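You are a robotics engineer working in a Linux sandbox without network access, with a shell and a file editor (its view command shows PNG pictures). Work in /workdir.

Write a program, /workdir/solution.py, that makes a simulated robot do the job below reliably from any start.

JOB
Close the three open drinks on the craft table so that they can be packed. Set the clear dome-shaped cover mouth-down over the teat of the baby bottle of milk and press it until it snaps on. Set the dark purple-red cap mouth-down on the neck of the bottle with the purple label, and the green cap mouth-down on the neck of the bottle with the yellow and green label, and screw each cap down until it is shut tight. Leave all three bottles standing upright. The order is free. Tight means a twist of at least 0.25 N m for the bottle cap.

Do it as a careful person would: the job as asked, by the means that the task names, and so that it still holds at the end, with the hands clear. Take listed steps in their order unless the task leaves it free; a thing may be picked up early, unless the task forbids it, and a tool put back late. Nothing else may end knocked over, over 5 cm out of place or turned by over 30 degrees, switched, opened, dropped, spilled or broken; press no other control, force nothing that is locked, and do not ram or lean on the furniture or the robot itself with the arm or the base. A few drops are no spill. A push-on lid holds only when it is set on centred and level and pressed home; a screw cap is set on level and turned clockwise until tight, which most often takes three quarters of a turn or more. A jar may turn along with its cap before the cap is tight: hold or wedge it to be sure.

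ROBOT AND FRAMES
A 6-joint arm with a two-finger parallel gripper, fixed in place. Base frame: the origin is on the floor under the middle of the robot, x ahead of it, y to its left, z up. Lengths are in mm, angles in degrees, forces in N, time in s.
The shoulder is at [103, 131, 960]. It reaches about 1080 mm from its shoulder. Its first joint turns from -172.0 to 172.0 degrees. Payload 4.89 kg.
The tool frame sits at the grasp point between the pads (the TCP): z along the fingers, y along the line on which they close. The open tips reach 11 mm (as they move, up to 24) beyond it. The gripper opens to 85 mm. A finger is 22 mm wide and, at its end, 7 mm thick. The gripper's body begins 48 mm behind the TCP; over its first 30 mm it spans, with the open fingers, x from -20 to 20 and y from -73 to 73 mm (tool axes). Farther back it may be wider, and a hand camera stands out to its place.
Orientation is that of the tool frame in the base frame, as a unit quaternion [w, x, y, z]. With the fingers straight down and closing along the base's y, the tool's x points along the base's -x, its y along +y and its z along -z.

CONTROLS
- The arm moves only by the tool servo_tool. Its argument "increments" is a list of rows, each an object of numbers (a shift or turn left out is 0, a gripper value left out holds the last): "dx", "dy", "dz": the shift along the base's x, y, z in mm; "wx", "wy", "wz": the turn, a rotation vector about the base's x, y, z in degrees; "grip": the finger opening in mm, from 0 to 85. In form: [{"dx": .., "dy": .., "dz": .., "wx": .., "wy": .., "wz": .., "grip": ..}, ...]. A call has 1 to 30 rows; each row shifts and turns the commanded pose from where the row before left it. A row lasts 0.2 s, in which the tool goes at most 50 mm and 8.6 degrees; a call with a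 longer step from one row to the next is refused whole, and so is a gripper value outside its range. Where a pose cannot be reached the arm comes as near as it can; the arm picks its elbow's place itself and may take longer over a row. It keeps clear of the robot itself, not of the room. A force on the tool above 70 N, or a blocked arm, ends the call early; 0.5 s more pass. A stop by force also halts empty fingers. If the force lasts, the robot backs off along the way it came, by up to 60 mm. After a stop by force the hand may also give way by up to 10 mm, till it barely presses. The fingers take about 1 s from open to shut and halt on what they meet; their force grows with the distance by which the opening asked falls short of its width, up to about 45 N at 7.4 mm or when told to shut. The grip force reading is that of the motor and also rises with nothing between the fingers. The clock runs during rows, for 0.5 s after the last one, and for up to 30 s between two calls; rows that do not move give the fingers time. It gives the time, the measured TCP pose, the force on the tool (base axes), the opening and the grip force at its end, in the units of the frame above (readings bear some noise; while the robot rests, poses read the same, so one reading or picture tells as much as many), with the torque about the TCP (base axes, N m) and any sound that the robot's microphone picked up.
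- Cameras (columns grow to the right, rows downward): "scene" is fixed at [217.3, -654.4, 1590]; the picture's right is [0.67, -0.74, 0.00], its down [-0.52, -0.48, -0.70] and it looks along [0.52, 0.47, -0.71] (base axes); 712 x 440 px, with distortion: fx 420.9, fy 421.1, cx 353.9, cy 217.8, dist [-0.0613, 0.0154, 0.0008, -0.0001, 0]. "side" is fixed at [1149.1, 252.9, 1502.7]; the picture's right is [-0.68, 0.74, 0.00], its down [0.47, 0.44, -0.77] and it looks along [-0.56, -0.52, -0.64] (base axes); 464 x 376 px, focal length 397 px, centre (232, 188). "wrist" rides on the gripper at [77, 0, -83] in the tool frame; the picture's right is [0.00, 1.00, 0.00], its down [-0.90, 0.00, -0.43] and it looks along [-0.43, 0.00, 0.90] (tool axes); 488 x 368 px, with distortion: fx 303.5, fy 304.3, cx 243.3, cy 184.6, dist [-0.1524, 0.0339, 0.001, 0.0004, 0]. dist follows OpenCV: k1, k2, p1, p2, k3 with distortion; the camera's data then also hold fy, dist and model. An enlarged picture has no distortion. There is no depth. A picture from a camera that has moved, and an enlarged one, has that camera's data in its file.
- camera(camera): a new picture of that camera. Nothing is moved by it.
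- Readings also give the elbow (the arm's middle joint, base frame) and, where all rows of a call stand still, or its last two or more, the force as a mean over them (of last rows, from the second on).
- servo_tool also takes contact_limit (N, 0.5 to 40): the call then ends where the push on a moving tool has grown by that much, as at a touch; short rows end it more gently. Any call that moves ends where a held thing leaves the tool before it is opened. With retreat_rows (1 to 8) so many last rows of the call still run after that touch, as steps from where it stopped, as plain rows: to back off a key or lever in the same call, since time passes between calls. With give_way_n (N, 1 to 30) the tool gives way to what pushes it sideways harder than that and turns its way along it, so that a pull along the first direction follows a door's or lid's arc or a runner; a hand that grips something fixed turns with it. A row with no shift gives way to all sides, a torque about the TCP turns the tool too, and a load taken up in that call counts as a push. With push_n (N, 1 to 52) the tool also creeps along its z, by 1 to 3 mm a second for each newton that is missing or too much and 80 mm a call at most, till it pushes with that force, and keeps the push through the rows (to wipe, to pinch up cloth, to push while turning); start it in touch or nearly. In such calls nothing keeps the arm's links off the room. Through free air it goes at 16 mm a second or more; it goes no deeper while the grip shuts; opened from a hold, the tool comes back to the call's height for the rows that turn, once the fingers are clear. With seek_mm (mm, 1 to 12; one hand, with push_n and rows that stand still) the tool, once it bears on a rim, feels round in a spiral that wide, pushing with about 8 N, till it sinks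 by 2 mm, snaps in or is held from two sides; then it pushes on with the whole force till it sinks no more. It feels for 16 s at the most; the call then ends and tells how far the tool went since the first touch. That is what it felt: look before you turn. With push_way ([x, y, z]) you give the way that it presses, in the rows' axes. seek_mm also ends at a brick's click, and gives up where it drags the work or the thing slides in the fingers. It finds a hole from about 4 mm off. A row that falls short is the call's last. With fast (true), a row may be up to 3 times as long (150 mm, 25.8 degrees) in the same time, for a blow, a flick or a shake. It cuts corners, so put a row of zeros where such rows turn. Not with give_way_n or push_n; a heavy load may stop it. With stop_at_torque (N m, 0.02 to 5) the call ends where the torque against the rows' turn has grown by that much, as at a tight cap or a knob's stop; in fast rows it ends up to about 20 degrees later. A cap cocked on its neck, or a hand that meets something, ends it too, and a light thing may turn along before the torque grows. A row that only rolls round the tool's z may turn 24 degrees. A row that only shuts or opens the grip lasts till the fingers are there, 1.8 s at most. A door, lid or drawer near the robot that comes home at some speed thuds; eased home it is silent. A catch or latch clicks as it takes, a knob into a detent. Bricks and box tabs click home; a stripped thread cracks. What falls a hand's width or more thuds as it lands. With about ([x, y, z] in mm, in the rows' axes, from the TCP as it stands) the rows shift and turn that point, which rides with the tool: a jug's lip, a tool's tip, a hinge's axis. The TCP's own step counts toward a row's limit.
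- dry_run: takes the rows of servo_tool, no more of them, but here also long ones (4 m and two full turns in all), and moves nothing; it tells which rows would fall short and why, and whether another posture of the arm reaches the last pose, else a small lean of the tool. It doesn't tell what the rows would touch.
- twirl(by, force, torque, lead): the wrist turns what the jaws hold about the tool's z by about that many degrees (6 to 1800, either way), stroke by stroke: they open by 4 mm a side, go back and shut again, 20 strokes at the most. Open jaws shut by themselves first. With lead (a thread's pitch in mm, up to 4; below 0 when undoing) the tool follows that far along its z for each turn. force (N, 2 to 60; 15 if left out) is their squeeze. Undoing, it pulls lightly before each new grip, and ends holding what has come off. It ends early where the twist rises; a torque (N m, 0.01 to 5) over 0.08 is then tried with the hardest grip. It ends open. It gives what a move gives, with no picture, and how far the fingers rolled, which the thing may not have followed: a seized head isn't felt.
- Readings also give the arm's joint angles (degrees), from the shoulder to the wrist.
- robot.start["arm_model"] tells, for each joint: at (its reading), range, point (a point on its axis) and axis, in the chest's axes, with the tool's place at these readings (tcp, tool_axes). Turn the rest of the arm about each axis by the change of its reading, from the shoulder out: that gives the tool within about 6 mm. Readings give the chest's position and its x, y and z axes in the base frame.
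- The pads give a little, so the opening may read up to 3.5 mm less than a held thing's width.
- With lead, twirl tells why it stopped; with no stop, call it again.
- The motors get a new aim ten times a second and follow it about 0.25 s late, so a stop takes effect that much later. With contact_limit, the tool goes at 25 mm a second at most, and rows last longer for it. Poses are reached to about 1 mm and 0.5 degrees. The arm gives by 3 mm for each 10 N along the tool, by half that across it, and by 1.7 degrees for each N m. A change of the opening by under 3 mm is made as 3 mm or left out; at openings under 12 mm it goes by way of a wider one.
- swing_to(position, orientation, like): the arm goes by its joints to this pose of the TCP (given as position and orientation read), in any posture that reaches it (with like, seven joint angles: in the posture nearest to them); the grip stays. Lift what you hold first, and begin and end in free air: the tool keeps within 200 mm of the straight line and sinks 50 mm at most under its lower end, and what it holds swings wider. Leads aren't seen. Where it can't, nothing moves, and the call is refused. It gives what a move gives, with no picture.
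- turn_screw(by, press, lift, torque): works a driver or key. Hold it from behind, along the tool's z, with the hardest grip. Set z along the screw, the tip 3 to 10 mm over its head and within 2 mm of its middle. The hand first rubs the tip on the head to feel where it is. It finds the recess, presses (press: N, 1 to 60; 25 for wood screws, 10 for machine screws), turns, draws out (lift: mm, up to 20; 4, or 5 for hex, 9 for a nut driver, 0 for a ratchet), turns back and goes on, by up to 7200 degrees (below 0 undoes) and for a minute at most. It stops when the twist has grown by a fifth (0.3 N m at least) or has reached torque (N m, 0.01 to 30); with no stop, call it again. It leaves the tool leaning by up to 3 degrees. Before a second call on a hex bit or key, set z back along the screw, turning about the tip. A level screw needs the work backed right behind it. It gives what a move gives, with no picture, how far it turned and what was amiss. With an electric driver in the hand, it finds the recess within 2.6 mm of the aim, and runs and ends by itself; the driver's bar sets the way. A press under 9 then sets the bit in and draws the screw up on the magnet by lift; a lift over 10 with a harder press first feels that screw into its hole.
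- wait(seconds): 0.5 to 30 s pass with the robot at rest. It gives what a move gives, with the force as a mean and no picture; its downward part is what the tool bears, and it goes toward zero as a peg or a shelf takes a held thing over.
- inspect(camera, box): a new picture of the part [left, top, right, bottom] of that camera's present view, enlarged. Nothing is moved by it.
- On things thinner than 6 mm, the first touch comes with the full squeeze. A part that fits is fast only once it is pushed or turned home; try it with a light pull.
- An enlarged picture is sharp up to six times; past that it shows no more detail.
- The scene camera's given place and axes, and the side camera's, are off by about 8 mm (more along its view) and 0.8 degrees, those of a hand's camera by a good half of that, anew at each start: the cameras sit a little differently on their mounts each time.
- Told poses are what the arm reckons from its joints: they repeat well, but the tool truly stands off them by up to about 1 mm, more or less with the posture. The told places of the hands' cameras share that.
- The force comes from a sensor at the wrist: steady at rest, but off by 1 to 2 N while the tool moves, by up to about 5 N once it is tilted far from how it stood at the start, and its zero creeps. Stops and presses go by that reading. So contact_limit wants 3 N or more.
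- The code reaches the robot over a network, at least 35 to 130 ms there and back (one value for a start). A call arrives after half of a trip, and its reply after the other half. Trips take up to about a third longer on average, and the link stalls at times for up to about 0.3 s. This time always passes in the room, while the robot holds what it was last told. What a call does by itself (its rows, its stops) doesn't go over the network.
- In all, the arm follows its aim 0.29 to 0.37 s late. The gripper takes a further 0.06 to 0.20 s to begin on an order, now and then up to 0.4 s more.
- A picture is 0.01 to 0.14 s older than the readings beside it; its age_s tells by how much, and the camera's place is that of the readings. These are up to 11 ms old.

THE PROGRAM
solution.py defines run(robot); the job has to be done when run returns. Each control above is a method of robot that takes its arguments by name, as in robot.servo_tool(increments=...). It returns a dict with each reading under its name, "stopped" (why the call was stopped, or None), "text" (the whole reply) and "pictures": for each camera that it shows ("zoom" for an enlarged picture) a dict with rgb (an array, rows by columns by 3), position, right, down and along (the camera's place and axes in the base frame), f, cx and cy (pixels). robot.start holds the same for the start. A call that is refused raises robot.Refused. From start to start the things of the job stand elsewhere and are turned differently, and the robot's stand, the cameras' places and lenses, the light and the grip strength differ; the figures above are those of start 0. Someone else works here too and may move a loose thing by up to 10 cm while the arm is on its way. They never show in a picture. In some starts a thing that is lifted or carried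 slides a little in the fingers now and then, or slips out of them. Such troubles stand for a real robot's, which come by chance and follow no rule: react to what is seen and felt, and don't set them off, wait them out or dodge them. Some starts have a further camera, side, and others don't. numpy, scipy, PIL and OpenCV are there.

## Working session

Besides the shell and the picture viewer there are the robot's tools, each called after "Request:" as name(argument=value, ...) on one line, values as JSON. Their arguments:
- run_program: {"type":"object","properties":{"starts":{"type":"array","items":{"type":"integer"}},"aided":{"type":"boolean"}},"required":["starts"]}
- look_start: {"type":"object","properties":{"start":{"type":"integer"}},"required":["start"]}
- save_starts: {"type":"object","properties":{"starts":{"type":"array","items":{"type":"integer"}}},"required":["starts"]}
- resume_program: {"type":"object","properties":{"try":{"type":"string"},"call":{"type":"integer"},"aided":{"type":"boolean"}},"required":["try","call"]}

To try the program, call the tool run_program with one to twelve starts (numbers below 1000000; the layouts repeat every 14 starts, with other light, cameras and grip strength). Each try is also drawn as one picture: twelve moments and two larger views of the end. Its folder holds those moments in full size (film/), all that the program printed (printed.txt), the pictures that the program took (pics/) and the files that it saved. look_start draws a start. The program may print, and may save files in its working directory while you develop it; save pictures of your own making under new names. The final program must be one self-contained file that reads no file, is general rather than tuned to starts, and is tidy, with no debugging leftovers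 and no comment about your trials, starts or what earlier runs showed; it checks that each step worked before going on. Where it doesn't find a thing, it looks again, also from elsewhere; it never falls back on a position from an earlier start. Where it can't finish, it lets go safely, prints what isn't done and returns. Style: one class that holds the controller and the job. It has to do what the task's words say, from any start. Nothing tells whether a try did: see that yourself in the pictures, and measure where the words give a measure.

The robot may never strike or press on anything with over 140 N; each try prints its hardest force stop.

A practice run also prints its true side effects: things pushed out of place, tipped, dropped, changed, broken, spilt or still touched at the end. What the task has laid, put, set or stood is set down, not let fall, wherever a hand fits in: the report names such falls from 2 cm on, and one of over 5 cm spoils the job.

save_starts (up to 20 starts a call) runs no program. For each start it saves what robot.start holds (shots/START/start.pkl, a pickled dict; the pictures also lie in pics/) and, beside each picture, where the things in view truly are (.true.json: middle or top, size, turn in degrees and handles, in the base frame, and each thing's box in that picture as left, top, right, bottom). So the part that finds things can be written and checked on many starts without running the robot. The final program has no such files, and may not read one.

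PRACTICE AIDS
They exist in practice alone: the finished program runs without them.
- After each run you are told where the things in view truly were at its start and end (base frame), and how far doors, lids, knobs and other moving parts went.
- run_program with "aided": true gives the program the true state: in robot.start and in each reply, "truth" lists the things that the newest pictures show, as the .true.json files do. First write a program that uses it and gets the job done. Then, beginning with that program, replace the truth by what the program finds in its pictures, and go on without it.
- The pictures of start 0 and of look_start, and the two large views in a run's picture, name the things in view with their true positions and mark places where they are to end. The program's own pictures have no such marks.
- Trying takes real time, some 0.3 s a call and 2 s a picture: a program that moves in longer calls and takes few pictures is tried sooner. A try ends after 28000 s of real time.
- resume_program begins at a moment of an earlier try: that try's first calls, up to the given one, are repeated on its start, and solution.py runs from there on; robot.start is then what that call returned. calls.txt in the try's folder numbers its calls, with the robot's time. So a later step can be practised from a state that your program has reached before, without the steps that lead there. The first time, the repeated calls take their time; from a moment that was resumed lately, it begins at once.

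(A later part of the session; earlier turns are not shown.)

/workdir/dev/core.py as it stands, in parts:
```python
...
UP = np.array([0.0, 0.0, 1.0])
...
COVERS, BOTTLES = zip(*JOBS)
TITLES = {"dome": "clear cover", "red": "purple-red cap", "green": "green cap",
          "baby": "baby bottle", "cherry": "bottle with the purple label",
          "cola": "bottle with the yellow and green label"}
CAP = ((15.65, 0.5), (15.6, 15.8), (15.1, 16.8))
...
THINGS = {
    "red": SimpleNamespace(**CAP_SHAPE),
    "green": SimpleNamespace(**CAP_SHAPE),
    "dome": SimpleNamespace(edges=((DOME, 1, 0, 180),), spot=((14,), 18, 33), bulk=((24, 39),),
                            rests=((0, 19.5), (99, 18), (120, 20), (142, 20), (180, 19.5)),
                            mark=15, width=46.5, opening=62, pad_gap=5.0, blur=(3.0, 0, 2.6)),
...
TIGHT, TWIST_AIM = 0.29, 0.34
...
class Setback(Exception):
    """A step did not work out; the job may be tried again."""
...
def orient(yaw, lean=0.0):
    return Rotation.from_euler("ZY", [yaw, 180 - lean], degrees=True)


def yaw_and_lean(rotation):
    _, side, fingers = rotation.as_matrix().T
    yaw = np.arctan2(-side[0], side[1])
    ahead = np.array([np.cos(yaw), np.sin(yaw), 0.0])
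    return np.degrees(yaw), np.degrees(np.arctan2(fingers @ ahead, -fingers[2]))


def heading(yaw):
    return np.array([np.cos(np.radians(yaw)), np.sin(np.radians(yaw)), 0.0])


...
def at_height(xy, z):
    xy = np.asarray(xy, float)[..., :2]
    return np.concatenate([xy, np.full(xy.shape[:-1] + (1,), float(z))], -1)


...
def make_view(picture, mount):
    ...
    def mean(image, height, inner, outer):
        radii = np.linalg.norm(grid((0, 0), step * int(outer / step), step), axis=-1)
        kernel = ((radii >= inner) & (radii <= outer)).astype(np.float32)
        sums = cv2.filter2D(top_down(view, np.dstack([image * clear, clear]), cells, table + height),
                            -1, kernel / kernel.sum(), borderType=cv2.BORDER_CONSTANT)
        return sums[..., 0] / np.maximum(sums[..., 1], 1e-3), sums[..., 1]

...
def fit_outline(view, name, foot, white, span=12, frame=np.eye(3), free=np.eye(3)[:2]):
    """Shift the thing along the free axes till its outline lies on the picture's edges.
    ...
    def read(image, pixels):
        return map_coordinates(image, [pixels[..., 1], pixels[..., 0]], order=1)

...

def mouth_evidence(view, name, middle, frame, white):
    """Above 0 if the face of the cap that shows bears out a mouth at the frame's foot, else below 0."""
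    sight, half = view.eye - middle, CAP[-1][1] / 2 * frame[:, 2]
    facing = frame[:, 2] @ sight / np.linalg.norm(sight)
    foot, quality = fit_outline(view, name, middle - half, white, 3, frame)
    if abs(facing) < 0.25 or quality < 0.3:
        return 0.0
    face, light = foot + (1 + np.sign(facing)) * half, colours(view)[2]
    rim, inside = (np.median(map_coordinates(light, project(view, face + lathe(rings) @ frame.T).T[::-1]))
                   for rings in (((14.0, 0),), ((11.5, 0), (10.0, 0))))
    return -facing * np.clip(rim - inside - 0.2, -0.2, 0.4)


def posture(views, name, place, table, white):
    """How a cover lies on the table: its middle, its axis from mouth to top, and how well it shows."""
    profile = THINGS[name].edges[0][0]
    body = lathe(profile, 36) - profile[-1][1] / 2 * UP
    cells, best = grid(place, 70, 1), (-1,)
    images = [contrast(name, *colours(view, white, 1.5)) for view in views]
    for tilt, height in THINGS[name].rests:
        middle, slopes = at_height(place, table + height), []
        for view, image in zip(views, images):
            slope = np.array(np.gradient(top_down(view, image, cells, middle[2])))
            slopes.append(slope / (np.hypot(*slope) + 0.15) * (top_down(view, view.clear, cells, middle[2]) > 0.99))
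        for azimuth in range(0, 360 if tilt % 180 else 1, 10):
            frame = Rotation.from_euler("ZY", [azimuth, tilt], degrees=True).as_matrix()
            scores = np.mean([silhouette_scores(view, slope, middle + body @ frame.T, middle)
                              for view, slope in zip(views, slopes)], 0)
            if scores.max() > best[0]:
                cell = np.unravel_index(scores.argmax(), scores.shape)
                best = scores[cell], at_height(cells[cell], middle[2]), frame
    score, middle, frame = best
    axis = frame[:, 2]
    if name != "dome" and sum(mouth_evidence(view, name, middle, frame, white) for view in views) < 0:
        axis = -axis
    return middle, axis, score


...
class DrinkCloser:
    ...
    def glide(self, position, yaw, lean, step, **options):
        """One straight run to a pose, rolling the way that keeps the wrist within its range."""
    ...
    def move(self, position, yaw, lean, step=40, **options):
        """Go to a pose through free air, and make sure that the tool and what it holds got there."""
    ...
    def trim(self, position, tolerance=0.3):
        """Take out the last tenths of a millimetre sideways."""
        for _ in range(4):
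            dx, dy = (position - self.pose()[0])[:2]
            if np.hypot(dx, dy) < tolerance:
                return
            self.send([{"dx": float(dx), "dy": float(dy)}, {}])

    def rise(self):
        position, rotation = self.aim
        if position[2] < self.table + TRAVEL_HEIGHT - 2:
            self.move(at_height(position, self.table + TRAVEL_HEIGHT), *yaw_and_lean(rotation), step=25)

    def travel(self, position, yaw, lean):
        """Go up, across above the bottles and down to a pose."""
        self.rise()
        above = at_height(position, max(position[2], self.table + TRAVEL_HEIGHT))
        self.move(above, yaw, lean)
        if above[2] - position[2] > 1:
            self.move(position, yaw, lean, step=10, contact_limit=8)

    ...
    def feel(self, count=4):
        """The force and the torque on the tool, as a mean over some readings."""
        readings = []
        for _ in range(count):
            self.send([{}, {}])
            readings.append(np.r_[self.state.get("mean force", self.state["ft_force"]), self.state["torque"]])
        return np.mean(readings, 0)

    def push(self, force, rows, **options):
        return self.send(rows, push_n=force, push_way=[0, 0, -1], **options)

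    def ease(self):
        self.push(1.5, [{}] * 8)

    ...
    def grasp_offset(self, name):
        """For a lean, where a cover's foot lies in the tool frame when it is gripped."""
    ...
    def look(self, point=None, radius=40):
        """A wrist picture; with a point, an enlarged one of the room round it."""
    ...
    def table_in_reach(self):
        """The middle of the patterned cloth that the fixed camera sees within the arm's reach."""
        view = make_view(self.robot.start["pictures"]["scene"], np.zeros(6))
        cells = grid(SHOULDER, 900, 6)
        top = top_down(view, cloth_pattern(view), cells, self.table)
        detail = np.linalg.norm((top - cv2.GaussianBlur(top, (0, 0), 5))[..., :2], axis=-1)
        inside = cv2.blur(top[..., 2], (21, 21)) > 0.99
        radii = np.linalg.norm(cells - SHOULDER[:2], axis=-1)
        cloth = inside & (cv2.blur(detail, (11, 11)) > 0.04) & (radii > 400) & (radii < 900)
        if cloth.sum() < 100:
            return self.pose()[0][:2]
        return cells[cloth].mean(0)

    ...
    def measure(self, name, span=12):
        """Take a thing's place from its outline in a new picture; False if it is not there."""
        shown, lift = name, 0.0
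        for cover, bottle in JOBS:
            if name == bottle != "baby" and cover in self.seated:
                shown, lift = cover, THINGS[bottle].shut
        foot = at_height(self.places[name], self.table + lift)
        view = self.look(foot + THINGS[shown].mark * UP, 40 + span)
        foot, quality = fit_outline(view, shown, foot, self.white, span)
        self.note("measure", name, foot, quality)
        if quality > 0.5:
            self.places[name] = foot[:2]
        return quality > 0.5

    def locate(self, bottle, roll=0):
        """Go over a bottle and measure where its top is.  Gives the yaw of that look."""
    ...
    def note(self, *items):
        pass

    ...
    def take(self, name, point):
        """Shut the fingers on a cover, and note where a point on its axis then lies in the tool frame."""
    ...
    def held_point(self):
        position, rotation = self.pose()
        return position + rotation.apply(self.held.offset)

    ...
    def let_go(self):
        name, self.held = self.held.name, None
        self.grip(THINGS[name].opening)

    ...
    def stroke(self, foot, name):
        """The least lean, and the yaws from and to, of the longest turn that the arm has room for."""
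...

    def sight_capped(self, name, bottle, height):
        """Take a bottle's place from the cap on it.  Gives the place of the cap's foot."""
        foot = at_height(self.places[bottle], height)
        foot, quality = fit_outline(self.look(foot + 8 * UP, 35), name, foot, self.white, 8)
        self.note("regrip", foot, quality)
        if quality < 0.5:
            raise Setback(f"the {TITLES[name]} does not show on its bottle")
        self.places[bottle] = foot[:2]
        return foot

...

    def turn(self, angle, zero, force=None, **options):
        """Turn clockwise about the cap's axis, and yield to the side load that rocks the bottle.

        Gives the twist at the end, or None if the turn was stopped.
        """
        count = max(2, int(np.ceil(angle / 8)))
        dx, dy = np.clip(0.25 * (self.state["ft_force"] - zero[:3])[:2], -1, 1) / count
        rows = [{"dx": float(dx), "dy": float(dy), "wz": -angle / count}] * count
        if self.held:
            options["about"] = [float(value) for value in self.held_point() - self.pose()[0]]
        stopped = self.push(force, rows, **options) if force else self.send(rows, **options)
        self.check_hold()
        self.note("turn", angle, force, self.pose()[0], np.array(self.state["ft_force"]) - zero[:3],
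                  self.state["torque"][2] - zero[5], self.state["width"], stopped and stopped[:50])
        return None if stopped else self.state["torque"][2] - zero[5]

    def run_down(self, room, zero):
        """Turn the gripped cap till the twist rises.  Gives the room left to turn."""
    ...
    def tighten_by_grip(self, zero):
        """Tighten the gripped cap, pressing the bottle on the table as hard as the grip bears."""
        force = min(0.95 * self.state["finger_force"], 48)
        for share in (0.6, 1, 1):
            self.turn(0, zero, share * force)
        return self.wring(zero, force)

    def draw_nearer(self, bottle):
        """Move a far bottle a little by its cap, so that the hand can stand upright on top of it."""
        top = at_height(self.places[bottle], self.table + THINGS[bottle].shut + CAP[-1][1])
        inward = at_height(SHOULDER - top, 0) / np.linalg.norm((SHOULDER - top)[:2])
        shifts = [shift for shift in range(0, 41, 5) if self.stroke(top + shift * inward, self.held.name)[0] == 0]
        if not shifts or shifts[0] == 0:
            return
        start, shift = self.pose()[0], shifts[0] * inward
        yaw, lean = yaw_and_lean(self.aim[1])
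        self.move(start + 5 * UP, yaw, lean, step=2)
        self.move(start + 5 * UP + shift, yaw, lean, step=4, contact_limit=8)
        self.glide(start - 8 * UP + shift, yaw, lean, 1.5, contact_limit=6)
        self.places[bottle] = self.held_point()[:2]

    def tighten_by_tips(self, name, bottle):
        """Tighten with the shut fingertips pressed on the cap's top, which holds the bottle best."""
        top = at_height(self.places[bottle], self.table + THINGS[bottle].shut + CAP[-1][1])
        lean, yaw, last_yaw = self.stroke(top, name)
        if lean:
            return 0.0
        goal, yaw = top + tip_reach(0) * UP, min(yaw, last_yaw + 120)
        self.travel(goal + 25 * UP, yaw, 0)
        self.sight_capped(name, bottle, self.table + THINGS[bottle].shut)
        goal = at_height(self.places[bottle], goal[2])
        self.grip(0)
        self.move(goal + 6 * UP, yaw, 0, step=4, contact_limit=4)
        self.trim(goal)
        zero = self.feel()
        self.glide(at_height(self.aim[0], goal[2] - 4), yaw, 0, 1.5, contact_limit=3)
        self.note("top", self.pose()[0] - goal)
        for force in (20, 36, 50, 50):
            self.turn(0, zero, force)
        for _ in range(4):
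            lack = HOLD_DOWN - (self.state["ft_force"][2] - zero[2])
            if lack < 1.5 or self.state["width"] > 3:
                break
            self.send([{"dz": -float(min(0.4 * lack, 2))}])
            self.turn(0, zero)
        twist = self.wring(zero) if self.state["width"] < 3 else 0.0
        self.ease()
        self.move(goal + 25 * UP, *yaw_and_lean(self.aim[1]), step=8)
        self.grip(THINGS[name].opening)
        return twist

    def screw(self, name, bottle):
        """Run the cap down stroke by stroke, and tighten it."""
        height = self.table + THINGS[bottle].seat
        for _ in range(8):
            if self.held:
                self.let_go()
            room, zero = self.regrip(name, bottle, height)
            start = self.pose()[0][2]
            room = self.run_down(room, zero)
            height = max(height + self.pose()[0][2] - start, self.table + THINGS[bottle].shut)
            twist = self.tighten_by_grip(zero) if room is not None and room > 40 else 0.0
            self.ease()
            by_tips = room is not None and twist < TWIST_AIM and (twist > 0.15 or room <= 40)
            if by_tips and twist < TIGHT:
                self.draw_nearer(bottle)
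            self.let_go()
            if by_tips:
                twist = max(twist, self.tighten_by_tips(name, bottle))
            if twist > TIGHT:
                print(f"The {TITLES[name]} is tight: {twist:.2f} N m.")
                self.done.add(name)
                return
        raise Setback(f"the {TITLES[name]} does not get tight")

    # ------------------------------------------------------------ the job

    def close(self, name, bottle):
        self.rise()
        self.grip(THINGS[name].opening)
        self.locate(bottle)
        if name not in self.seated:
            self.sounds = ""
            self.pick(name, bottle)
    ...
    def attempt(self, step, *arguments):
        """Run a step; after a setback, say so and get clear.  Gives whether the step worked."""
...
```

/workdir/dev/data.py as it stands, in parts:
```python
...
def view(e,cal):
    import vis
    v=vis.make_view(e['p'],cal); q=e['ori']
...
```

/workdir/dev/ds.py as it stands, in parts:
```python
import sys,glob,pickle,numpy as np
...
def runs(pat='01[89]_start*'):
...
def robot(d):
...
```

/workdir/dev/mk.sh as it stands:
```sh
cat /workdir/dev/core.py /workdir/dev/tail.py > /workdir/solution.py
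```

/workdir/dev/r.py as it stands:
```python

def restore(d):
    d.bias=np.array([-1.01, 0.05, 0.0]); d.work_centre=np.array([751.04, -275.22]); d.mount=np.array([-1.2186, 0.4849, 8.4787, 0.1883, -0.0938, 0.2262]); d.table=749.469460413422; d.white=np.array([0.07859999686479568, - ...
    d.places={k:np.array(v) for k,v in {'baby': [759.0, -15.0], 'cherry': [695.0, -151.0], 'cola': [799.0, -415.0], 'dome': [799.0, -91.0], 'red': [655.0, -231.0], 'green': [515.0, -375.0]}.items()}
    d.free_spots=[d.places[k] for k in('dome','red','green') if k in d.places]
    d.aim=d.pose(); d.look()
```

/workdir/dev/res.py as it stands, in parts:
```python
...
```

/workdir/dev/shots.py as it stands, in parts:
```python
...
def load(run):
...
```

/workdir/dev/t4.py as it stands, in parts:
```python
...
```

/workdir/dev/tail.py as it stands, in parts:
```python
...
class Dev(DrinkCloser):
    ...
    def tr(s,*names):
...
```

```bash
cd /workdir/dev && grep -h " measure dome" ../runs/01[89]*/log.txt ../runs/025*/log.txt | awk '{print $NF}' | sort -n | head -22 | tr '\n' ' '; grep -h " held " ../runs/025*/log.txt | cut -d' ' -f4-9 | tr '\n' ';'; grep -h "regrip" ../runs/01[89]*/log.txt ../runs/025*/log.txt | awk '{print $NF}' | sort -n | head -5 | tr '\n' ' '; grep -h " top " ../runs/01[89]*/log.txt ../runs/025*/log.txt | awk '{print $NF}' | tr -d ']' | sort -n | tr '\n' ' '; grep -h " turn " ../runs/025_start12/log.txt | tail -22 | cut -c1-130
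```

```text
0.1 0.32 0.33 0.34 0.34 0.37 0.38 0.38 0.82 0.84 0.88 0.9 0.91 0.91 0.92 0.92 0.93 0.93 0.94 0.94 0.96 0.97 held dome [0.7, -0.0, -1.63] 0.81;held red [0.23, -0.0, -0.31] 1.0;held green [0.82, -0.0, -0.53] 1.0;held green [0.65, -0.0, -1.1] 1.0;held dome [0.67, 0.0, -0.83] 0.92;held red [0.4, 0.0, -0.53] 1.0;held green [0.57, 0.0, -1.0] 1.0;held green [0.49, 0.0, -1.33] 1.0;held dome [1.83, -0.0, -2.13] 0.71;held red [0.1, -0.0, -2.17] 1.0;held red [-0.18, -0.0, -0.25] 1.0;EVENT thud stopped in row 9:;EVENT thud stopped in row 9:;held green [0.98, -0.0, -0.85] 1.0;held dome [1.52, -0.0, -1.35] 0.63;held red [0.42, 0.0, -7.9] 1.0;held red [0.39, 0.0, -0.08] 1.0;held red [0.44, 0.0, -0.54] 1.0;held green [-0.39, 0.0, 0.29] 1.0;held green [0.13, 0.0, -0.35] 1.0;held dome [0.87, 0.0, -0.52] 0.48;held red [-0.0, 0.0, 0.38] 1.0;held green [-0.07, 0.0, -1.03] 1.0;held green [0.43, 0.0, -1.11] 1.0;held dome [2.72, 0.0, -2.3] 0.7;held red [0.47, 0.0, -1.16] 1.0;held red [0.6, 0.0, -1.05] 1.0;held green [0.21, 0.0, -1.84] 1.0;0.54 0.83 0.86 0.86 0.87 -0.28 -0.27 -0.26 -0.21 -0.2 -0.2 -0.19 -0.18 -0.11 -0.1 -0.1 -0.09 -0.03 -0.0 -0.0 0.03 0.04 0.04 0.04 0.09 0.18 0.35 0.37 0.39 0.41 0.46 0.46 0.52 0.52 0.58 0.75 0.8 0.85 0.99 1.09 [484 c298 #44] turn 40 18 [354.6, -682.33, 976.6] [-0.34, 2.86, 19.45] 0.09 31.1 None
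[486 c299 #44] turn 40 18 [354.7, -682.23, 976.5] [0.06, 0.86, 1.15] -0.04 31.1 stopped in row 5: the torque grew by the amount as
[488 c300 #44] turn 0 18.7 [354.5, -682.23, 976.5] [-0.24, 3.16, 21.55] 0.07 31.5 None
[489 c301 #44] turn 0 31.16 [354.6, -682.33, 976.3] [-1.74, 3.76, 31.05] 0.06 31.5 None
[490 c302 #44] turn 0 31.16 [354.2, -682.13, 976.1] [-0.34, 2.15, 30.25] 0.0 31.5 None
[491 c303 #44] turn 5 31.16 [354.4, -681.73, 974.8] [-0.34, -0.45, 29.45] 0.23 31.1 None
[492 c304 #44] turn 5 31.16 [354.5, -682.03, 973.8] [0.26, 1.56, 31.05] 0.25 31.1 None
[494 c305 #44] turn 5 31.16 [354.4, -681.23, 973.6] [-1.44, -0.15, 30.85] 0.29 31.1 None
[525 c326 #45] turn 0 20 [356.4, -683.23, 988.4] [-0.7, 0.75, 16.64] 0.01 0.0 None
[526 c327 #45] turn 0 36 [356.3, -683.13, 988.3] [0.2, 1.25, 30.74] 0.0 0.0 None
[528 c328 #45] turn 0 50 [356.3, -683.33, 988.1] [-0.1, 3.25, 47.24] 0.01 0.0 None
[529 c329 #45] turn 0 50 [356.4, -683.13, 988.1] [-1.1, 1.95, 48.94] 0.02 0.0 None
[531 c331 #45] turn 0 None [356.3, -682.93, 988.1] [0.5, 0.95, 52.84] 0.02 0.0 None
[533 c333 #45] turn 0 None [356.3, -682.83, 988.0] [0.6, 1.25, 56.54] 0.02 0.0 None
[535 c335 #45] turn 0 None [356.2, -682.83, 988.0] [0.9, 0.95, 60.24] 0.01 0.0 None
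[537 c336 #45] turn 5 None [355.9, -682.23, 987.8] [-0.9, -1.05, 60.04] 0.25 0.0 None
[538 c337 #45] turn 5 None [356.0, -682.33, 987.8] [-2.4, 0.65, 60.14] 0.26 0.0 None
[539 c338 #45] turn 5 None [355.5, -682.23, 987.8] [0.1, 1.65, 60.54] 0.27 0.0 None
[540 c339 #45] turn 5 None [355.0, -681.63, 987.9] [-1.7, 0.85, 60.84] 0.29 0.0 None
[541 c340 #45] turn 5 None [354.6, -681.43, 987.9] [-2.2, 2.75, 60.44] 0.31 0.0 None
[543 c341 #45] turn 5 None [354.6, -680.53, 987.9] [-0.5, 0.45, 60.34] 0.29 0.0 None
[544 c342 #45] turn 5 None [354.3, -680.43, 987.9] [0.6, 1.95, 60.24] 0.32 0.0 None
```

```bash
cd /workdir && python - <<'EOF'
s=open('dev/core.py').read()
s=s.replace('''        self.note("measure", name, foot, quality)
        if quality > 0.5:
            self.places[name] = foot[:2]
        return quality > 0.5
''','''        self.note("measure", name, foot, quality)
        if quality < (0.5 if name in BOTTLES else 0.62):
            return False
        self.places[name] = foot[:2]
        return True
''')
open('dev/core.py','w').write(s)
EOF
grep " take \| peck \| survey" runs/025_start13/log.txt | cut -c1-100; python dev/res.py 025_start13 > dev/r.py; grep "held red" -B3 -A3 runs/025_start13/log.txt | cut -c1-120
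```

```text
[30 c22 #10] survey [-0.71, -0.08, 0.0] [663.92, -251.36] [1.42, 0.42, 4.19, -0.25, -0.02, 0.05] 748
[83 c46 #16] take dome 38.2 36.4 [0.09, 0.0, 25.1] 0.0
[104 c59 #18] peck dome [0.04, 0.34, -0.4] True
[150 c87 #24] take red 31.7 43.3 [0.08, -0.0, 28.1] 0.0
[172 c99 #26] peck red [0.63, 0.07, -0.3] True
[194 c118 #28] take red 31.7 43.3 [-0.34, 0.0, 27.1] 0.0
[246 c150 #30] take red 31.7 43.7 [-0.23, 0.0, 27.3] 0.0
[304 c189 #35] take green 31.3 43.7 [0.23, -0.0, 27.2] 0.0
[329 c205 #37] peck green [-0.46, -0.03, 9.7] True
[358 c229 #40] take green 31.3 43.7 [0.37, 0.0, 26.5] 0.0
[406 c257 #42] take green 31.3 43.9 [-0.21, 0.0, 26.9] 0.0
[145 c83 #24] measure red [621.5, -197.24, 748.6] 0.97
[150 c87 #24] take red 31.7 43.3 [0.08, -0.0, 28.1] 0.0
[160 c91 #25] measure cherry [690.21, -373.65, 748.6] 0.79
[161 c93 #26] held red [0.4, 0.0, -0.53] 1.0 [0.08, -0.0, 28.1]
[161 c93 #26]    in-hand truth [0.83, 0.29, 18.1] 0 106.0 119
[172 c99 #26] peck red [0.63, 0.07, -0.3] True
[179 c105 #27] regrip [692.1, -374.86, 950.6] 1.0
```

```bash
cd /workdir && cat > dev/e5.py <<'EOF'

def exp(d):
    restore(d)
    d.places['cherry']=np.array([692.1,-374.86]); d.seated={'dome','red'}
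    d.held=SimpleNamespace(name='red',offset=np.array([-0.34,0,27.1]),lean=0)
    zero=d.feel(8)
    d.push(18,[{}]*4)
    for _ in range(2): d.turn(40,zero,18)
    for F in (3,20,40,3,40):
        d.push(F,[{}]*8); tw=[]
        for _ in range(6):
            tw.append(d.turn(7,zero,F))
        print('F',F,np.round(np.mean(tw),3),np.round(tw,2))
    d.ease()
Dev.run=exp
EOF
cat dev/core.py dev/tail.py dev/r.py dev/e5.py > solution.py
```

```text
(no output)
```

Request:
resume_program(try="025_start13", call=118, aided=true)

```text
start 13: the program ran to its end; ended at 256 s after 48 calls; force stops 0; side effects: soda/cap is still touched; picture: runs/026_start13/film.png
truly, at the start (base frame, mm): teat ring middle [718.0, -134.0, 898.0], turned 143.0 degrees; cherry soda bottle middle [691.0, -374.0, 856.0], turned -72.0 degrees; cola bottle middle [456.0, -628.0, 856.0], turned -73.0 degrees; baby bottle middle [718.0, -134.0, 817.0], turned 143.0 degrees; bottle cap middle [622.0, -198.0, 758.0], turned -45.0 degrees
truly, at the end (base frame, mm): teat ring middle [719.0, -134.0, 898.0], turned 143.0 degrees; cherry soda bottle middle [694.0, -375.0, 856.0], turned -91.0 degrees; cola bottle middle [456.0, -628.0, 856.0], turned -73.0 degrees; bottle cap middle [694.0, -374.0, 958.0], turned 176.0 degrees; teat cover middle [719.0, -134.0, 916.0], turned -83.0 degrees; baby bottle middle [719.0, -134.0, 817.0], turned 143.0 degrees; bottle cap middle [481.0, -339.0, 758.0], turned -45.0 degrees; flip-spout lid middle [865.0, -722.0, 971.0], turned -23.0 degrees; flip spout middle [862.0, -753.0, 1002.0], turned to 108.0 degrees (shut 0.0, open 108.0); frosted water bottle middle [864.0, -733.0, 861.0], turned -23.0 degrees
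truly, parts that move: flip spout turns from 0 (shut) to 108 (open) degrees: 108 at the start, 108 to 108 on the way, 108 at the end
F 3 0.019 [ 0.02  0.01  0.04 -0.01  0.01  0.02]
F 20 0.017 [0.01 0.01 0.02 0.02 0.02 0.  ]
F 40 0.02 [0.03 0.01 0.   0.02 0.02 0.02]
F 3 0.017 [ 0.02  0.02  0.01  0.03 -0.02  0.02]
F 40 0.025 [0.01 0.02 0.03 0.01 0.04 0.02]
RESULT [] 255.7
```

```bash
cd /workdir && cat > dev/e6.py <<'EOF'

def exp(d):
    restore(d)
    d.places['cherry']=np.array([691.6,-374.5]); d.seated={'dome'}; d.done={'dome'}; d.places.pop('red')
    off=np.array([0.08,0,28.1])
    d.held=SimpleNamespace(name='red',offset=off,lean=0)
    yaw=yaw_and_lean(d.aim[1])[0]
    for lean in (TILT,):
        seat=at_height(d.places['cherry'],d.table+202)-heading(yaw)*SH
        above=seat+15*UP-orient(yaw,lean).apply(off)
        d.move(above,yaw,lean,step=4,contact_limit=4); d.trim(above)
        zero=d.feel()
        t=d.glide(d.aim[0]-23*UP,yaw,lean,1.5,contact_limit=3)
        d.note('peck',d.held_point()-seat,bool(t)); d.tr('cap','cherry')
        d.push(9,[{}]*6); d.note('pushed',d.held_point()-seat); d.tr('cap','cherry'); d.ease()
    d.seated.add('red')
    d.let_go(); d.tr('cap','cherry')
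    d.screw('red','cherry'); d.rise(); d.tr('cap','cherry')
TILT=9;SH=0
Dev.run=exp
EOF
cat dev/core.py dev/tail.py dev/r.py dev/e6.py > solution.py
```

```text
(no output)
```

Request:
resume_program(try="025_start13", call=93, aided=true)

```text
start 13: the program ran to its end; ended at 228 s after 54 calls; force stops 0; side effects: none; picture: runs/027_start13/film.png
truly, at the start (base frame, mm): teat ring middle [718.0, -134.0, 898.0], turned 143.0 degrees; cherry soda bottle middle [691.0, -374.0, 856.0], turned -72.0 degrees; cola bottle middle [456.0, -628.0, 856.0], turned -73.0 degrees; baby bottle middle [718.0, -134.0, 817.0], turned 143.0 degrees; bottle cap middle [622.0, -198.0, 758.0], turned -45.0 degrees
truly, at the end (base frame, mm): teat ring middle [719.0, -134.0, 898.0], turned 143.0 degrees; cherry soda bottle middle [689.0, -374.0, 856.0], turned -112.0 degrees; cola bottle middle [456.0, -628.0, 856.0], turned -73.0 degrees; bottle cap middle [689.0, -374.0, 960.0], turned 36.0 degrees; teat cover middle [719.0, -134.0, 916.0], turned -83.0 degrees; baby bottle middle [719.0, -134.0, 817.0], turned 143.0 degrees; bottle cap middle [481.0, -339.0, 758.0], turned -45.0 degrees; flip-spout lid middle [865.0, -722.0, 971.0], turned -23.0 degrees; flip spout middle [862.0, -753.0, 1002.0], turned to 108.0 degrees (shut 0.0, open 108.0); frosted water bottle middle [864.0, -733.0, 861.0], turned -23.0 degrees
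truly, parts that move: flip spout turns from 0 (shut) to 108 (open) degrees: 108 at the start, 108 to 108 on the way, 108 at the end
  File "solution.py", line 1170, in screw
    room, zero = self.regrip(name, bottle, height)
                 ~~~~~~~~~~~^^^^^^^^^^^^^^^^^^^^^^
  File "solution.py", line 1070, in regrip
    foot = self.sight_capped(name, bottle, height)
  File "solution.py", line 1058, in sight_capped
    raise Setback(f"the {TITLES[name]} does not show on its bottle")
<run_path>.Setback: the purple-red cap does not show on its bottle

RESULT ['dome'] 228.0
```

```bash
cd /workdir && cut -c1-230 runs/027_start13/log.txt | grep -v " turn 0 " | head -40
```

```text
[176 c11 #0] peck [-0.0, 0.47, 8.63] True
[176 c12 #0]    truth [('cherry soda bottle', [691.0, -374.0, 856.0], 0, [750.0, 962.0]), ('bottle cap', [693.0, -376.0, 969.0], 9, [958.0, 980.0]), ('bottle cap', [481.0, -339.0, 758.0], 0, [750.0, 767.0])]
[178 c13 #0] pushed [-0.25, 0.2, 8.13]
[178 c14 #0]    truth [('cherry soda bottle', [691.0, -374.0, 856.0], 0, [750.0, 962.0]), ('bottle cap', [693.0, -376.0, 969.0], 9, [957.0, 980.0]), ('bottle cap', [481.0, -339.0, 758.0], 0, [750.0, 767.0])]
[182 c18 #0]    truth [('cherry soda bottle', [691.0, -374.0, 856.0], 0, [750.0, 962.0]), ('bottle cap', [693.0, -377.0, 966.0], 23, [951.0, 982.0]), ('bottle cap', [481.0, -339.0, 758.0], 0, [750.0, 767.0])]
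[187 c22 #1] regrip [689.65, -372.68, 950.6] 0.8
[190 c24 #2] regrip [688.23, -371.11, 950.6] 0.66
[202 c35 #2] take red 31.3 43.9 [-0.32, 0.0, 26.8] 0.0
[206 c37 #2] turn 40 18 [689.19, -372.48, 972.3] [0.31, -1.92, 17.99] 0.14 31.3 None
[210 c41 #2] turn 5 41.9 [689.79, -372.78, 968.9] [-0.39, 1.18, 42.79] 0.03 31.3 None
[211 c42 #2] turn 5 41.9 [689.79, -372.28, 968.9] [1.41, 0.18, 42.69] 0.04 31.3 None
[212 c43 #2] turn 5 41.9 [690.49, -372.58, 968.8] [0.01, 0.18, 43.09] 0.03 31.3 None
[213 c44 #2] turn 5 41.9 [690.69, -372.78, 968.8] [0.41, -0.02, 42.99] 0.05 31.3 None
[215 c45 #2] turn 5 41.9 [690.99, -372.58, 968.8] [0.71, 0.08, 41.09] 0.03 31.3 None
[216 c46 #2] turn 5 41.9 [691.19, -372.88, 968.6] [0.01, -0.12, 42.09] 0.04 31.3 None
[228 c54 #3] regrip [687.57, -370.96, 946.6] 0.47
Traceback (most recent call last):
  File "solution.py", line 1294, in run
    try: d.run()
         ~~~~~^^
  File "solution.py", line 1324, in exp
    d.screw('red','cherry'); d.rise(); d.tr('cap','cherry')
    ~~~~~~~^^^^^^^^^^^^^^^^
  File "solution.py", line 1170, in screw
    room, zero = self.regrip(name, bottle, height)
                 ~~~~~~~~~~~^^^^^^^^^^^^^^^^^^^^^^
  File "solution.py", line 1070, in regrip
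    foot = self.sight_capped(name, bottle, height)
  File "solution.py", line 1058, in sight_capped
    raise Setback(f"the {TITLES[name]} does not show on its bottle")
<run_path>.Setback: the purple-red cap does not show on its bottle
```

```bash
cd /workdir/dev && cat > t9.py <<'EOF'
from ds import *
from core import *
import re
rows=[]
for r in runs('019*')+runs('025*'):
    d=load(r); c=robot(d); per=[]
    for l in open(f'/workdir/runs/{r}/log.txt'):
        m=re.match(r'\[\d+ c\d+ #(\d+)\] regrip (\[.*\]) (\S+)',l)
        if not m: continue
        s=d['shots'][int(m[1])]; foot=np.array(eval(m[2])); v=s['view']
        t=[t for t in s['truth'] if t['name']=='bottle cap' and np.linalg.norm(np.array(t['centre'])-foot)<20]
        if not t: continue
        b=min([b for b in s['truth'] if 'a bottle' in b['name']],key=lambda b:np.linalg.norm(np.array(b['centre'])[:2]-foot[:2]))
        name='red' if 'cherry' in b['name'] else 'green'
        f,q=fit_outline(v,name,at_height(foot,d['table']+200),d['white'],8,free=np.eye(3))
        rows.append([v.eye[2]-foot[2]>122,t[0]['centre'][2]-8.4,f[2]-d['table']+750,foot[2]-d['table']+750,q,float(m[3])])
R=np.array(rows,float)
for far in (0,1):
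    A=R[R[:,0]==far]; print('far',far,len(A),'free-truth',np.round([(A[:,2]-A[:,1]).mean(),(A[:,2]-A[:,1]).std(),abs(A[:,2]-A[:,1]).max()],2),'book-truth',np.round([(A[:,3]-A[:,1]).mean(),(A[:,3]-A[:,1]).std(),abs(A[:,3]-A[:,1]).max()],2),'minq',A[:,4].min(),A[:,5].min())
print(np.unique(R[:,1],return_counts=True))
EOF
python t9.py
```

```text
far 0 69 free-truth [0.77 0.43 1.79] book-truth [0.46 0.34 1.5 ] minq 0.8888888888888888 0.83
far 1 92 free-truth [0.94 0.45 1.99] book-truth [0.2  0.54 1.5 ] minq 0.9777777777777777 0.9
(array([947.6, 948.6, 951.6]), array([ 3, 90, 68]))
```

```bash
cd /workdir && python - <<'EOF'
s=open('dev/core.py').read()
def rep(a,b):
    global s
    assert s.count(a)>=1,a
    s=s.replace(a,b)
def between(a,b,new):
    global s
    i=s.index(a); j=s.index(b,i); s=s[:i]+new+s[j:]
between('    def sight_capped','    def turn(self','''    def sight_capped(self, name, bottle):
        """Take a bottle's place from the cap on it.  Gives the place of the cap's foot."""
        foot = at_height(self.places[bottle], self.table + THINGS[bottle].shut + 2)
        foot, quality = fit_outline(self.look(foot + 8 * UP, 35), name, foot, self.white, 8, free=np.eye(3))
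        self.note("regrip", foot, quality)
        if quality < 0.5:
            raise Setback(f"the {TITLES[name]} does not show on its bottle")
        self.places[bottle] = foot[:2]
        return foot

    def regrip(self, name, bottle):
        """Take the cap on its neck anew, centred and with the wrist wound back.  Gives the room to turn."""
        foot = at_height(self.places[bottle], self.table + THINGS[bottle].seat)
        lean, yaw, last_yaw = self.stroke(foot, name)
        offset = orient(yaw, lean).apply(self.grasp_offset(name)(lean))
        self.travel(foot - offset + 25 * UP, yaw, lean)
        for _ in range(2):
            foot = self.sight_capped(name, bottle)
            self.move(foot - offset, yaw, lean, step=4, contact_limit=4)
        self.trim(foot - offset)
        zero = self.feel()
        self.take(name, foot)
        return yaw - last_yaw, zero

''')
rep("self.sight_capped(name, bottle, self.table + THINGS[bottle].shut)","self.sight_capped(name, bottle)")
between('    def screw(self','    # ------------------------------------------------------------ the job','''    def screw(self, name, bottle):
        """Run the cap down stroke by stroke, and tighten it."""
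        for _ in range(8):
            if self.held:
                self.let_go()
            room, zero = self.regrip(name, bottle)
            room = self.run_down(room, zero)
            twist = self.tighten_by_grip(zero) if room is not None and room > 40 else 0.0
            self.ease()
            by_tips = room is not None and twist < TWIST_AIM and (twist > 0.15 or room <= 40)
            if by_tips and twist < TIGHT:
                self.draw_nearer(bottle)
            self.let_go()
            if by_tips:
                twist = max(twist, self.tighten_by_tips(name, bottle))
            if twist > TIGHT:
                if self.sight_capped(name, bottle)[2] > self.table + THINGS[bottle].shut + 3:
                    raise Setback(f"the {TITLES[name]} binds before it is down")
                print(f"The {TITLES[name]} is tight: {twist:.2f} N m.")
                self.done.add(name)
                return
        raise Setback(f"the {TITLES[name]} does not get tight")

''')
open('dev/core.py','w').write(s)
EOF
python dev/res.py 025_start19 > dev/r.py; grep -A2 "purple-red cap is tight" runs/025_start19/log.txt | cut -c1-80
cat > dev/e7.py <<'EOF'

MAX_STRETCH=775.
def exp(d):
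    restore(d)
    d.places['cherry']=np.array([694.,-143]); d.seated={'dome','red'}; d.done={'dome','red'}; d.places.pop('red'); d.places.pop('dome')
    d.attempt(d.close,'green','cola')
Dev.run=exp
EOF
cat dev/core.py dev/tail.py dev/r.py dev/e7.py > solution.py
```

```text
The purple-red cap is tight: 0.38 N m.
[428 c270 #49] measure cola [806.91, -418.59, 750.0] 0.94
[428 c270 #49] stance green {'position': [517.92, -374.5, 777.18], 'yaw': -52.37
```

Request:
resume_program(try="025_start19", call=267, aided=true)

```text
start 19: the program ran to its end; ended at 680 s after 192 calls; force stops 0; side effects: none; picture: runs/028_start19/film.png
truly, at the start (base frame, mm): teat ring middle [759.0, -14.0, 898.0], turned -174.0 degrees; cherry soda bottle middle [697.0, -144.0, 856.0], turned -4.0 degrees; cola bottle middle [806.0, -418.0, 856.0], turned -62.0 degrees
truly, at the end (base frame, mm): teat ring middle [760.0, -14.0, 898.0], turned -175.0 degrees; cherry soda bottle middle [694.0, -143.0, 856.0], turned -71.0 degrees; cola bottle middle [780.0, -399.0, 856.0], turned -65.0 degrees; bottle cap middle [780.0, -399.0, 956.0], turned -61.0 degrees; bottle cap middle [694.0, -143.0, 957.0], turned 9.0 degrees; teat cover middle [760.0, -14.0, 916.0], turned -32.0 degrees; frosted water bottle middle [899.0, -768.0, 861.0], turned -23.0 degrees; baby bottle middle [760.0, -14.0, 817.0], turned -175.0 degrees
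The green cap is tight: 0.36 N m.
RESULT ['dome', 'green', 'red'] 680.2
```

```bash
cd /workdir && cut -c1-150 runs/028_start19/log.txt | grep -v " turn 0 \| turn 40" | tail -32
```

```text
[462 c26 #6] held green [0.09, 0.0, -0.09] 1.0 [1.73, 0.0, 29.24]
[462 c26 #6]    in-hand truth [0.9, -0.11, 20.27] 0 14.0 7
[477 c36 #6] peck green [-0.23, 0.44, -0.41] True
[484 c42 #7] regrip [805.56, -418.74, 952.0] 1.0
[486 c44 #8] regrip [805.47, -418.21, 952.08] 1.0
[498 c55 #8] take green 31.2 30.5 [0.56, 0.0, 28.82] 8.0
[505 c59 #8] turn 5.0 18 [804.76, -415.21, 979.6] [-0.06, -0.72, 18.47] -0.0 31.2 None
[516 c66 #9] regrip [805.69, -418.18, 951.18] 1.0
[518 c68 #10] regrip [805.43, -418.23, 951.24] 1.0
[528 c76 #10] take green 31.5 30.4 [1.15, 0.0, 28.26] 8.0
[533 c80 #10] turn 10.0 18 [804.96, -414.61, 978.6] [0.57, -1.12, 18.32] 0.04 31.5 None
[544 c87 #11] regrip [804.33, -417.89, 950.52] 1.0
[548 c90 #12] regrip [804.2, -417.94, 950.23] 1.0
[558 c99 #12] take green 31.2 30.4 [1.5, -0.0, 28.34] 8.0
[565 c103 #12] turn 10.0 18 [803.86, -414.81, 977.3] [-0.24, 0.24, 17.71] 0.02 31.2 None
[576 c110 #13] regrip [804.41, -417.93, 949.48] 1.0
[578 c112 #14] regrip [804.34, -417.94, 949.52] 1.0
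[588 c121 #14] take green 31.5 31.2 [1.01, -0.0, 28.6] 8.0
[594 c125 #14] turn 15.0 18 [803.86, -414.21, 976.9] [-0.49, 0.27, 20.16] 0.0 31.5 None
[605 c132 #15] regrip [802.88, -417.2, 948.96] 1.0
[608 c134 #16] regrip [802.62, -417.3, 948.88] 1.0
[619 c144 #16] take green 31.2 30.9 [1.17, 0.0, 29.32] 8.0
[640 c157 #17] regrip [781.12, -398.55, 949.34] 1.0
[655 c169 #17] top [0.14, 0.44, 0.1]
[668 c182 #17] turn 5 None [781.16, -397.61, 988.0] [-2.01, -0.1, 59.67] 0.27 0.0 None
[669 c183 #17] turn 5 None [780.76, -397.61, 987.9] [0.69, -0.4, 60.37] 0.29 0.0 None
[670 c184 #17] turn 5 None [780.96, -397.71, 987.9] [0.29, -0.3, 59.47] 0.28 0.0 None
[671 c185 #17] turn 5 None [780.66, -397.61, 987.9] [0.29, -1.1, 60.17] 0.34 0.0 None
[672 c186 #17] turn 5 None [780.56, -397.81, 987.9] [-1.71, 1.8, 59.77] 0.36 0.0 None
[673 c187 #17] turn 5 None [779.86, -397.41, 987.7] [-0.01, -0.7, 60.17] 0.36 0.0 None
[680 c192 #18] regrip [781.39, -398.71, 949.17] 1.0
The green cap is tight: 0.36 N m.
```

```bash
cd /workdir/dev && cat > t10.py <<'EOF'
from ds import *
from core import *
import re
E=[]
for r in runs('01[89]*')+runs('025*'):
    d=load(r); c=robot(d)
    for l in open(f'/workdir/runs/{r}/log.txt'):
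        m=re.match(r'\[\d+ c\d+ #(\d+)\] measure (red|green) (\[.*\]) (\S+)',l)
        if not m or float(m[4])<0.6: continue
        v=d['shots'][int(m[1])]['view']
        E.append(mouth_evidence(v,m[2],np.array(eval(m[3]))+8.4*UP,np.eye(3),d['white']))
print(len(E),np.round(np.sort(E)[:10],2))
EOF
python t10.py
```

```text
169 [0.1  0.1  0.12 0.13 0.13 0.13 0.13 0.13 0.13 0.14]
```

```bash
cd /workdir && python - <<'EOF'
s=open('dev/core.py').read()
def rep(a,b):
    global s
    assert s.count(a)>=1,a
    s=s.replace(a,b)
rep('''        if quality < (0.5 if name in BOTTLES else 0.62):
            return False
''','''        if quality < (0.5 if name in BOTTLES else 0.62):
            return False
        if name in ("red", "green") and mouth_evidence(view, name, foot, np.eye(3), self.white) < -0.1:
            return False
''')
rep('''def mouth_evidence(view, name, middle, frame, white):''','''def mouth_evidence(view, name, foot, frame, white):''')
rep('''    sight, half = view.eye - middle, CAP[-1][1] / 2 * frame[:, 2]
''','''    half = CAP[-1][1] / 2 * frame[:, 2]
    sight = view.eye - foot - half
''')
rep("fit_outline(view, name, middle - half, white, 3, frame)","fit_outline(view, name, foot, white, 3, frame)")
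rep('''    axis = frame[:, 2]
    if name != "dome" and sum(mouth_evidence(view, name, middle, frame, white) for view in views) < 0:''','''    axis = frame[:, 2]
    foot = middle - profile[-1][1] / 2 * axis
    if name != "dome" and sum(mouth_evidence(view, name, foot, frame, white) for view in views) < 0:''')
rep('make_view(self.robot.start["pictures"]["scene"], np.zeros(6))','make_view(self.robot.camera(camera="scene")["pictures"]["scene"], np.zeros(6))')
rep('''        shifts = [shift for shift in range(0, 41, 5) if self.stroke(top + shift * inward, self.held.name)[0] == 0]
''','''        others = [place for name, place in self.places.items() if name != bottle]
        shifts = [shift for shift in range(0, 41, 5)
                  if all(np.linalg.norm((top + shift * inward)[:2] - place) > 70 for place in others)
                  and self.stroke(top + shift * inward, self.held.name)[0] == 0]
''')
open('dev/core.py','w').write(s)
EOF
sh dev/mk.sh; cd dev; python t4.py | awk '{printf "%s %s>%s/%s; ",$1,$2,$(NF-3),$(NF-2)}' | cut -c1-700; tail -1 ../runs/024_start5/calls.txt
```

```text
red 0>0/0; red 0>0/0; red 0>0/0; red 90>90/160; red 90>90/160; red 90>90/160; dome 0>0/0; dome 0>0/0; dome 0>0/0; dome 99>99/160; dome 99>99/160; dome 99>99/160; green 0>0/0; green 0>0/0; green 0>0/0; green 88>90/150; green 88>90/150; green 88>90/150; green 0>0/0; green 0>0/0; green 0>0/0; red 180>180/-180; red 180>180/-180; red 180>180/-180; dome 142>142/160; dome 142>142/170; dome 142>142/160; green 180>180/-180; green 180>180/-180; green 180>180/-180; 
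346 671.1 s inspect
```

Request:
resume_program(try="024_start5", call=346, aided=true)

```text
start 5: the program ran to its end; ended at 1712 s after 511 calls; force stops 0; side effects: none; picture: runs/029_start5/film.png
truly, at the start (base frame, mm): teat ring middle [759.0, -14.0, 898.0], turned -175.0 degrees; cherry soda bottle middle [697.0, -144.0, 856.0], turned -4.0 degrees; cola bottle middle [806.0, -419.0, 856.0], turned -62.0 degrees; baby bottle middle [759.0, -14.0, 817.0], turned -174.0 degrees; teat cover middle [799.0, -92.0, 769.0], turned -45.0 degrees; bottle cap middle [658.0, -233.0, 758.0], turned -45.0 degrees
truly, at the end (base frame, mm): teat ring middle [760.0, -14.0, 898.0], turned -174.0 degrees; cherry soda bottle middle [696.0, -146.0, 856.0], turned -63.0 degrees; cola bottle middle [806.0, -420.0, 856.0], turned -83.0 degrees; bottle cap middle [806.0, -420.0, 956.0], turned 155.0 degrees; bottle cap middle [696.0, -146.0, 957.0], turned -171.0 degrees; flip-spout lid middle [900.0, -757.0, 971.0], turned -23.0 degrees; teat cover middle [760.0, -14.0, 916.0], turned -89.0 degrees; frosted water bottle middle [899.0, -769.0, 861.0], turned -23.0 degrees
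The purple-red cap is tight: 0.35 N m.
The green cap is tight: 0.35 N m.
RESULT ['dome', 'green', 'red'] 1711.4
```

```bash
cd /workdir && cut -c1-170 runs/029_start5/log.txt | grep -v " turn \| regrip\|measure \(baby\|cherry\|cola\)\|in-hand\|stance" | head -70
```

```text
[704 c23 #10] find baby [758.59, -13.93] 0.63
[704 c23 #10] find cherry [698.59, -145.93] 0.68
[704 c23 #10] find cola [798.59, -417.93] 0.56
[704 c23 #10] find dome [662.59, -229.93] 0.92
[704 c23 #10] find red [590.59, -305.93] 0.89
[704 c23 #10] find green [510.59, -369.93] 0.76
[704 c23 #10] survey [-0.93, 0.02, 0.0] [738.59, -221.93] [-1.59, 0.68, 8.21, 0.2, -0.08, 0.25] 749.64 [0.08, -0.06] {'baby': [759.0, -14.0], 'cherry': [699.0, -146.0], '
[744 c39 #15] measure dome [655.56, -230.39, 749.64] 0.32
[756 c45 #18] find dome [662.59, -225.93] 0.87
[787 c63 #25] posture dome [653.59, -225.93, 769.64] [-0.58, 0.21, -0.79] 0.74 4
[787 c63 #25] turn_over {'position': [643.6, -224.52, 781.66], 'yaw': 352.0, 'lean': 40, 'end_lean': -56, 'merit': -49.06}
[811 c69 #25] take dome 35.3 43.3 [0.37, -0.0, 16.43] 40.0
[850 c82 #28] find dome [638.26, -225.98] 0.55
[880 c99 #35] posture dome [634.26, -228.98, 769.14] [0.0, 0.0, 1.0] 0.7 4
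[890 c102 #36] measure dome [633.96, -228.61, 749.64] 0.99
[901 c106 #37] measure dome [634.41, -228.41, 749.64] 1.0
[906 c109 #38] measure dome [634.46, -228.6, 749.64] 0.98
[908 c111 #38] take dome 38.0 39.8 [-0.24, -0.0, 25.46] 0.0
[920 c118 #40] held dome [1.42, -0.0, -0.98] 0.83 [-0.24, -0.0, 25.46]
[936 c128 #40] peck dome [0.61, 0.26, -0.7] True
[938 c129 #40] EVENT snap None [759.9, -13.5, 921.1] 43.9
[938 c129 #40] press 12 [759.9, -13.5, 921.1] [-2.5, 0.9, 11.4] snap
[957 c143 #44] measure red [591.12, -306.92, 749.64] 0.91
[970 c149 #47] find red [590.59, -305.93] 0.6
[996 c163 #53] posture red [591.59, -306.93, 758.04] [-0.0, -0.0, -1.0] 0.79 4
[996 c163 #53] turn_over {'position': [602.95, -306.93, 775.58], 'yaw': -180.0, 'lean': 40, 'end_lean': -56, 'merit': -86.0}
[1022 c170 #53] take red 31.1 44.0 [2.11, 0.0, 21.13] 40.0
[1060 c183 #56] find red [630.88, -268.99] 0.63
[1085 c196 #62] posture red [630.88, -268.99, 765.24] [0.94, -0.34, 0.0] 0.75 4
[1085 c196 #62] turn_over {'position': [639.68, -272.19, 780.23], 'yaw': 160.0, 'lean': 32, 'end_lean': -56, 'merit': -0.8}
[1112 c203 #62] take red 31.1 44.1 [0.14, 0.0, 17.07] 32.0
[1152 c218 #65] find red [626.76, -267.56] 0.91
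[1178 c232 #71] posture red [625.76, -267.56, 758.04] [0.0, 0.0, 1.0] 0.76 4
[1184 c234 #72] measure red [625.4, -267.71, 749.64] 0.86
[1198 c240 #73] measure red [625.88, -267.65, 749.64] 0.99
[1203 c243 #74] measure red [626.03, -267.79, 749.64] 0.9
[1206 c245 #74] take red 31.1 44.1 [-0.19, 0.0, 26.86] 0.0
[1218 c251 #76] held red [0.14, -0.0, -0.36] 1.0 [-0.19, 0.0, 26.86]
[1230 c257 #76] peck red [0.04, -0.67, -0.5] True
[1254 c276 #78] take red 31.7 43.7 [-0.11, -0.0, 27.35] 0.0
[1305 c306 #80] take red 31.1 44.1 [0.14, -0.0, 26.99] 0.0
The purple-red cap is tight: 0.35 N m.
[1340 c332 #83] measure green [508.04, -370.66, 749.64] 0.87
[1353 c338 #86] find green [506.59, -369.93] 0.49
[1374 c348 #90] posture green [508.59, -370.93, 758.04] [-0.0, -0.0, -1.0] 0.77 4
[1374 c348 #90] turn_over {'position': [519.95, -370.93, 775.58], 'yaw': -180.0, 'lean': 40, 'end_lean': -56, 'merit': -86.0}
[1401 c355 #90] take green 31.1 42.9 [3.12, 0.0, 20.23] 40.0
[1439 c368 #93] find green [629.58, -277.05] 0.55
[1464 c381 #99] posture green [627.58, -275.05, 765.24] [0.94, -0.34, 0.0] 0.75 4
[1464 c381 #99] turn_over {'position': [636.38, -278.25, 780.23], 'yaw': 160.0, 'lean': 32, 'end_lean': -56, 'merit': -0.8}
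[1491 c388 #99] take green 31.7 43.9 [-0.47, -0.0, 17.19] 32.0
[1528 c401 #102] find green [625.44, -267.6] 0.82
[1553 c414 #108] posture green [623.44, -266.6, 758.04] [0.0, 0.0, 1.0] 0.77 4
[1559 c416 #109] measure green [623.49, -266.27, 749.64] 0.83
[1573 c422 #110] measure green [623.69, -266.62, 749.64] 1.0
[1577 c425 #111] measure green [624.1, -266.65, 749.64] 0.94
[1584 c430 #111] take green 31.7 43.6 [0.18, -0.0, 26.56] 0.0
[1592 c435 #113] held green [0.46, -0.0, 0.06] 1.0 [0.18, -0.0, 26.56]
[1605 c442 #113] peck green [0.05, 0.07, -0.3] True
[1626 c457 #115] take green 31.1 43.7 [-0.8, 0.0, 27.71] 0.0
[1676 c486 #117] take green 31.1 44.4 [0.09, -0.0, 26.97] 0.0
The green cap is tight: 0.35 N m.
```

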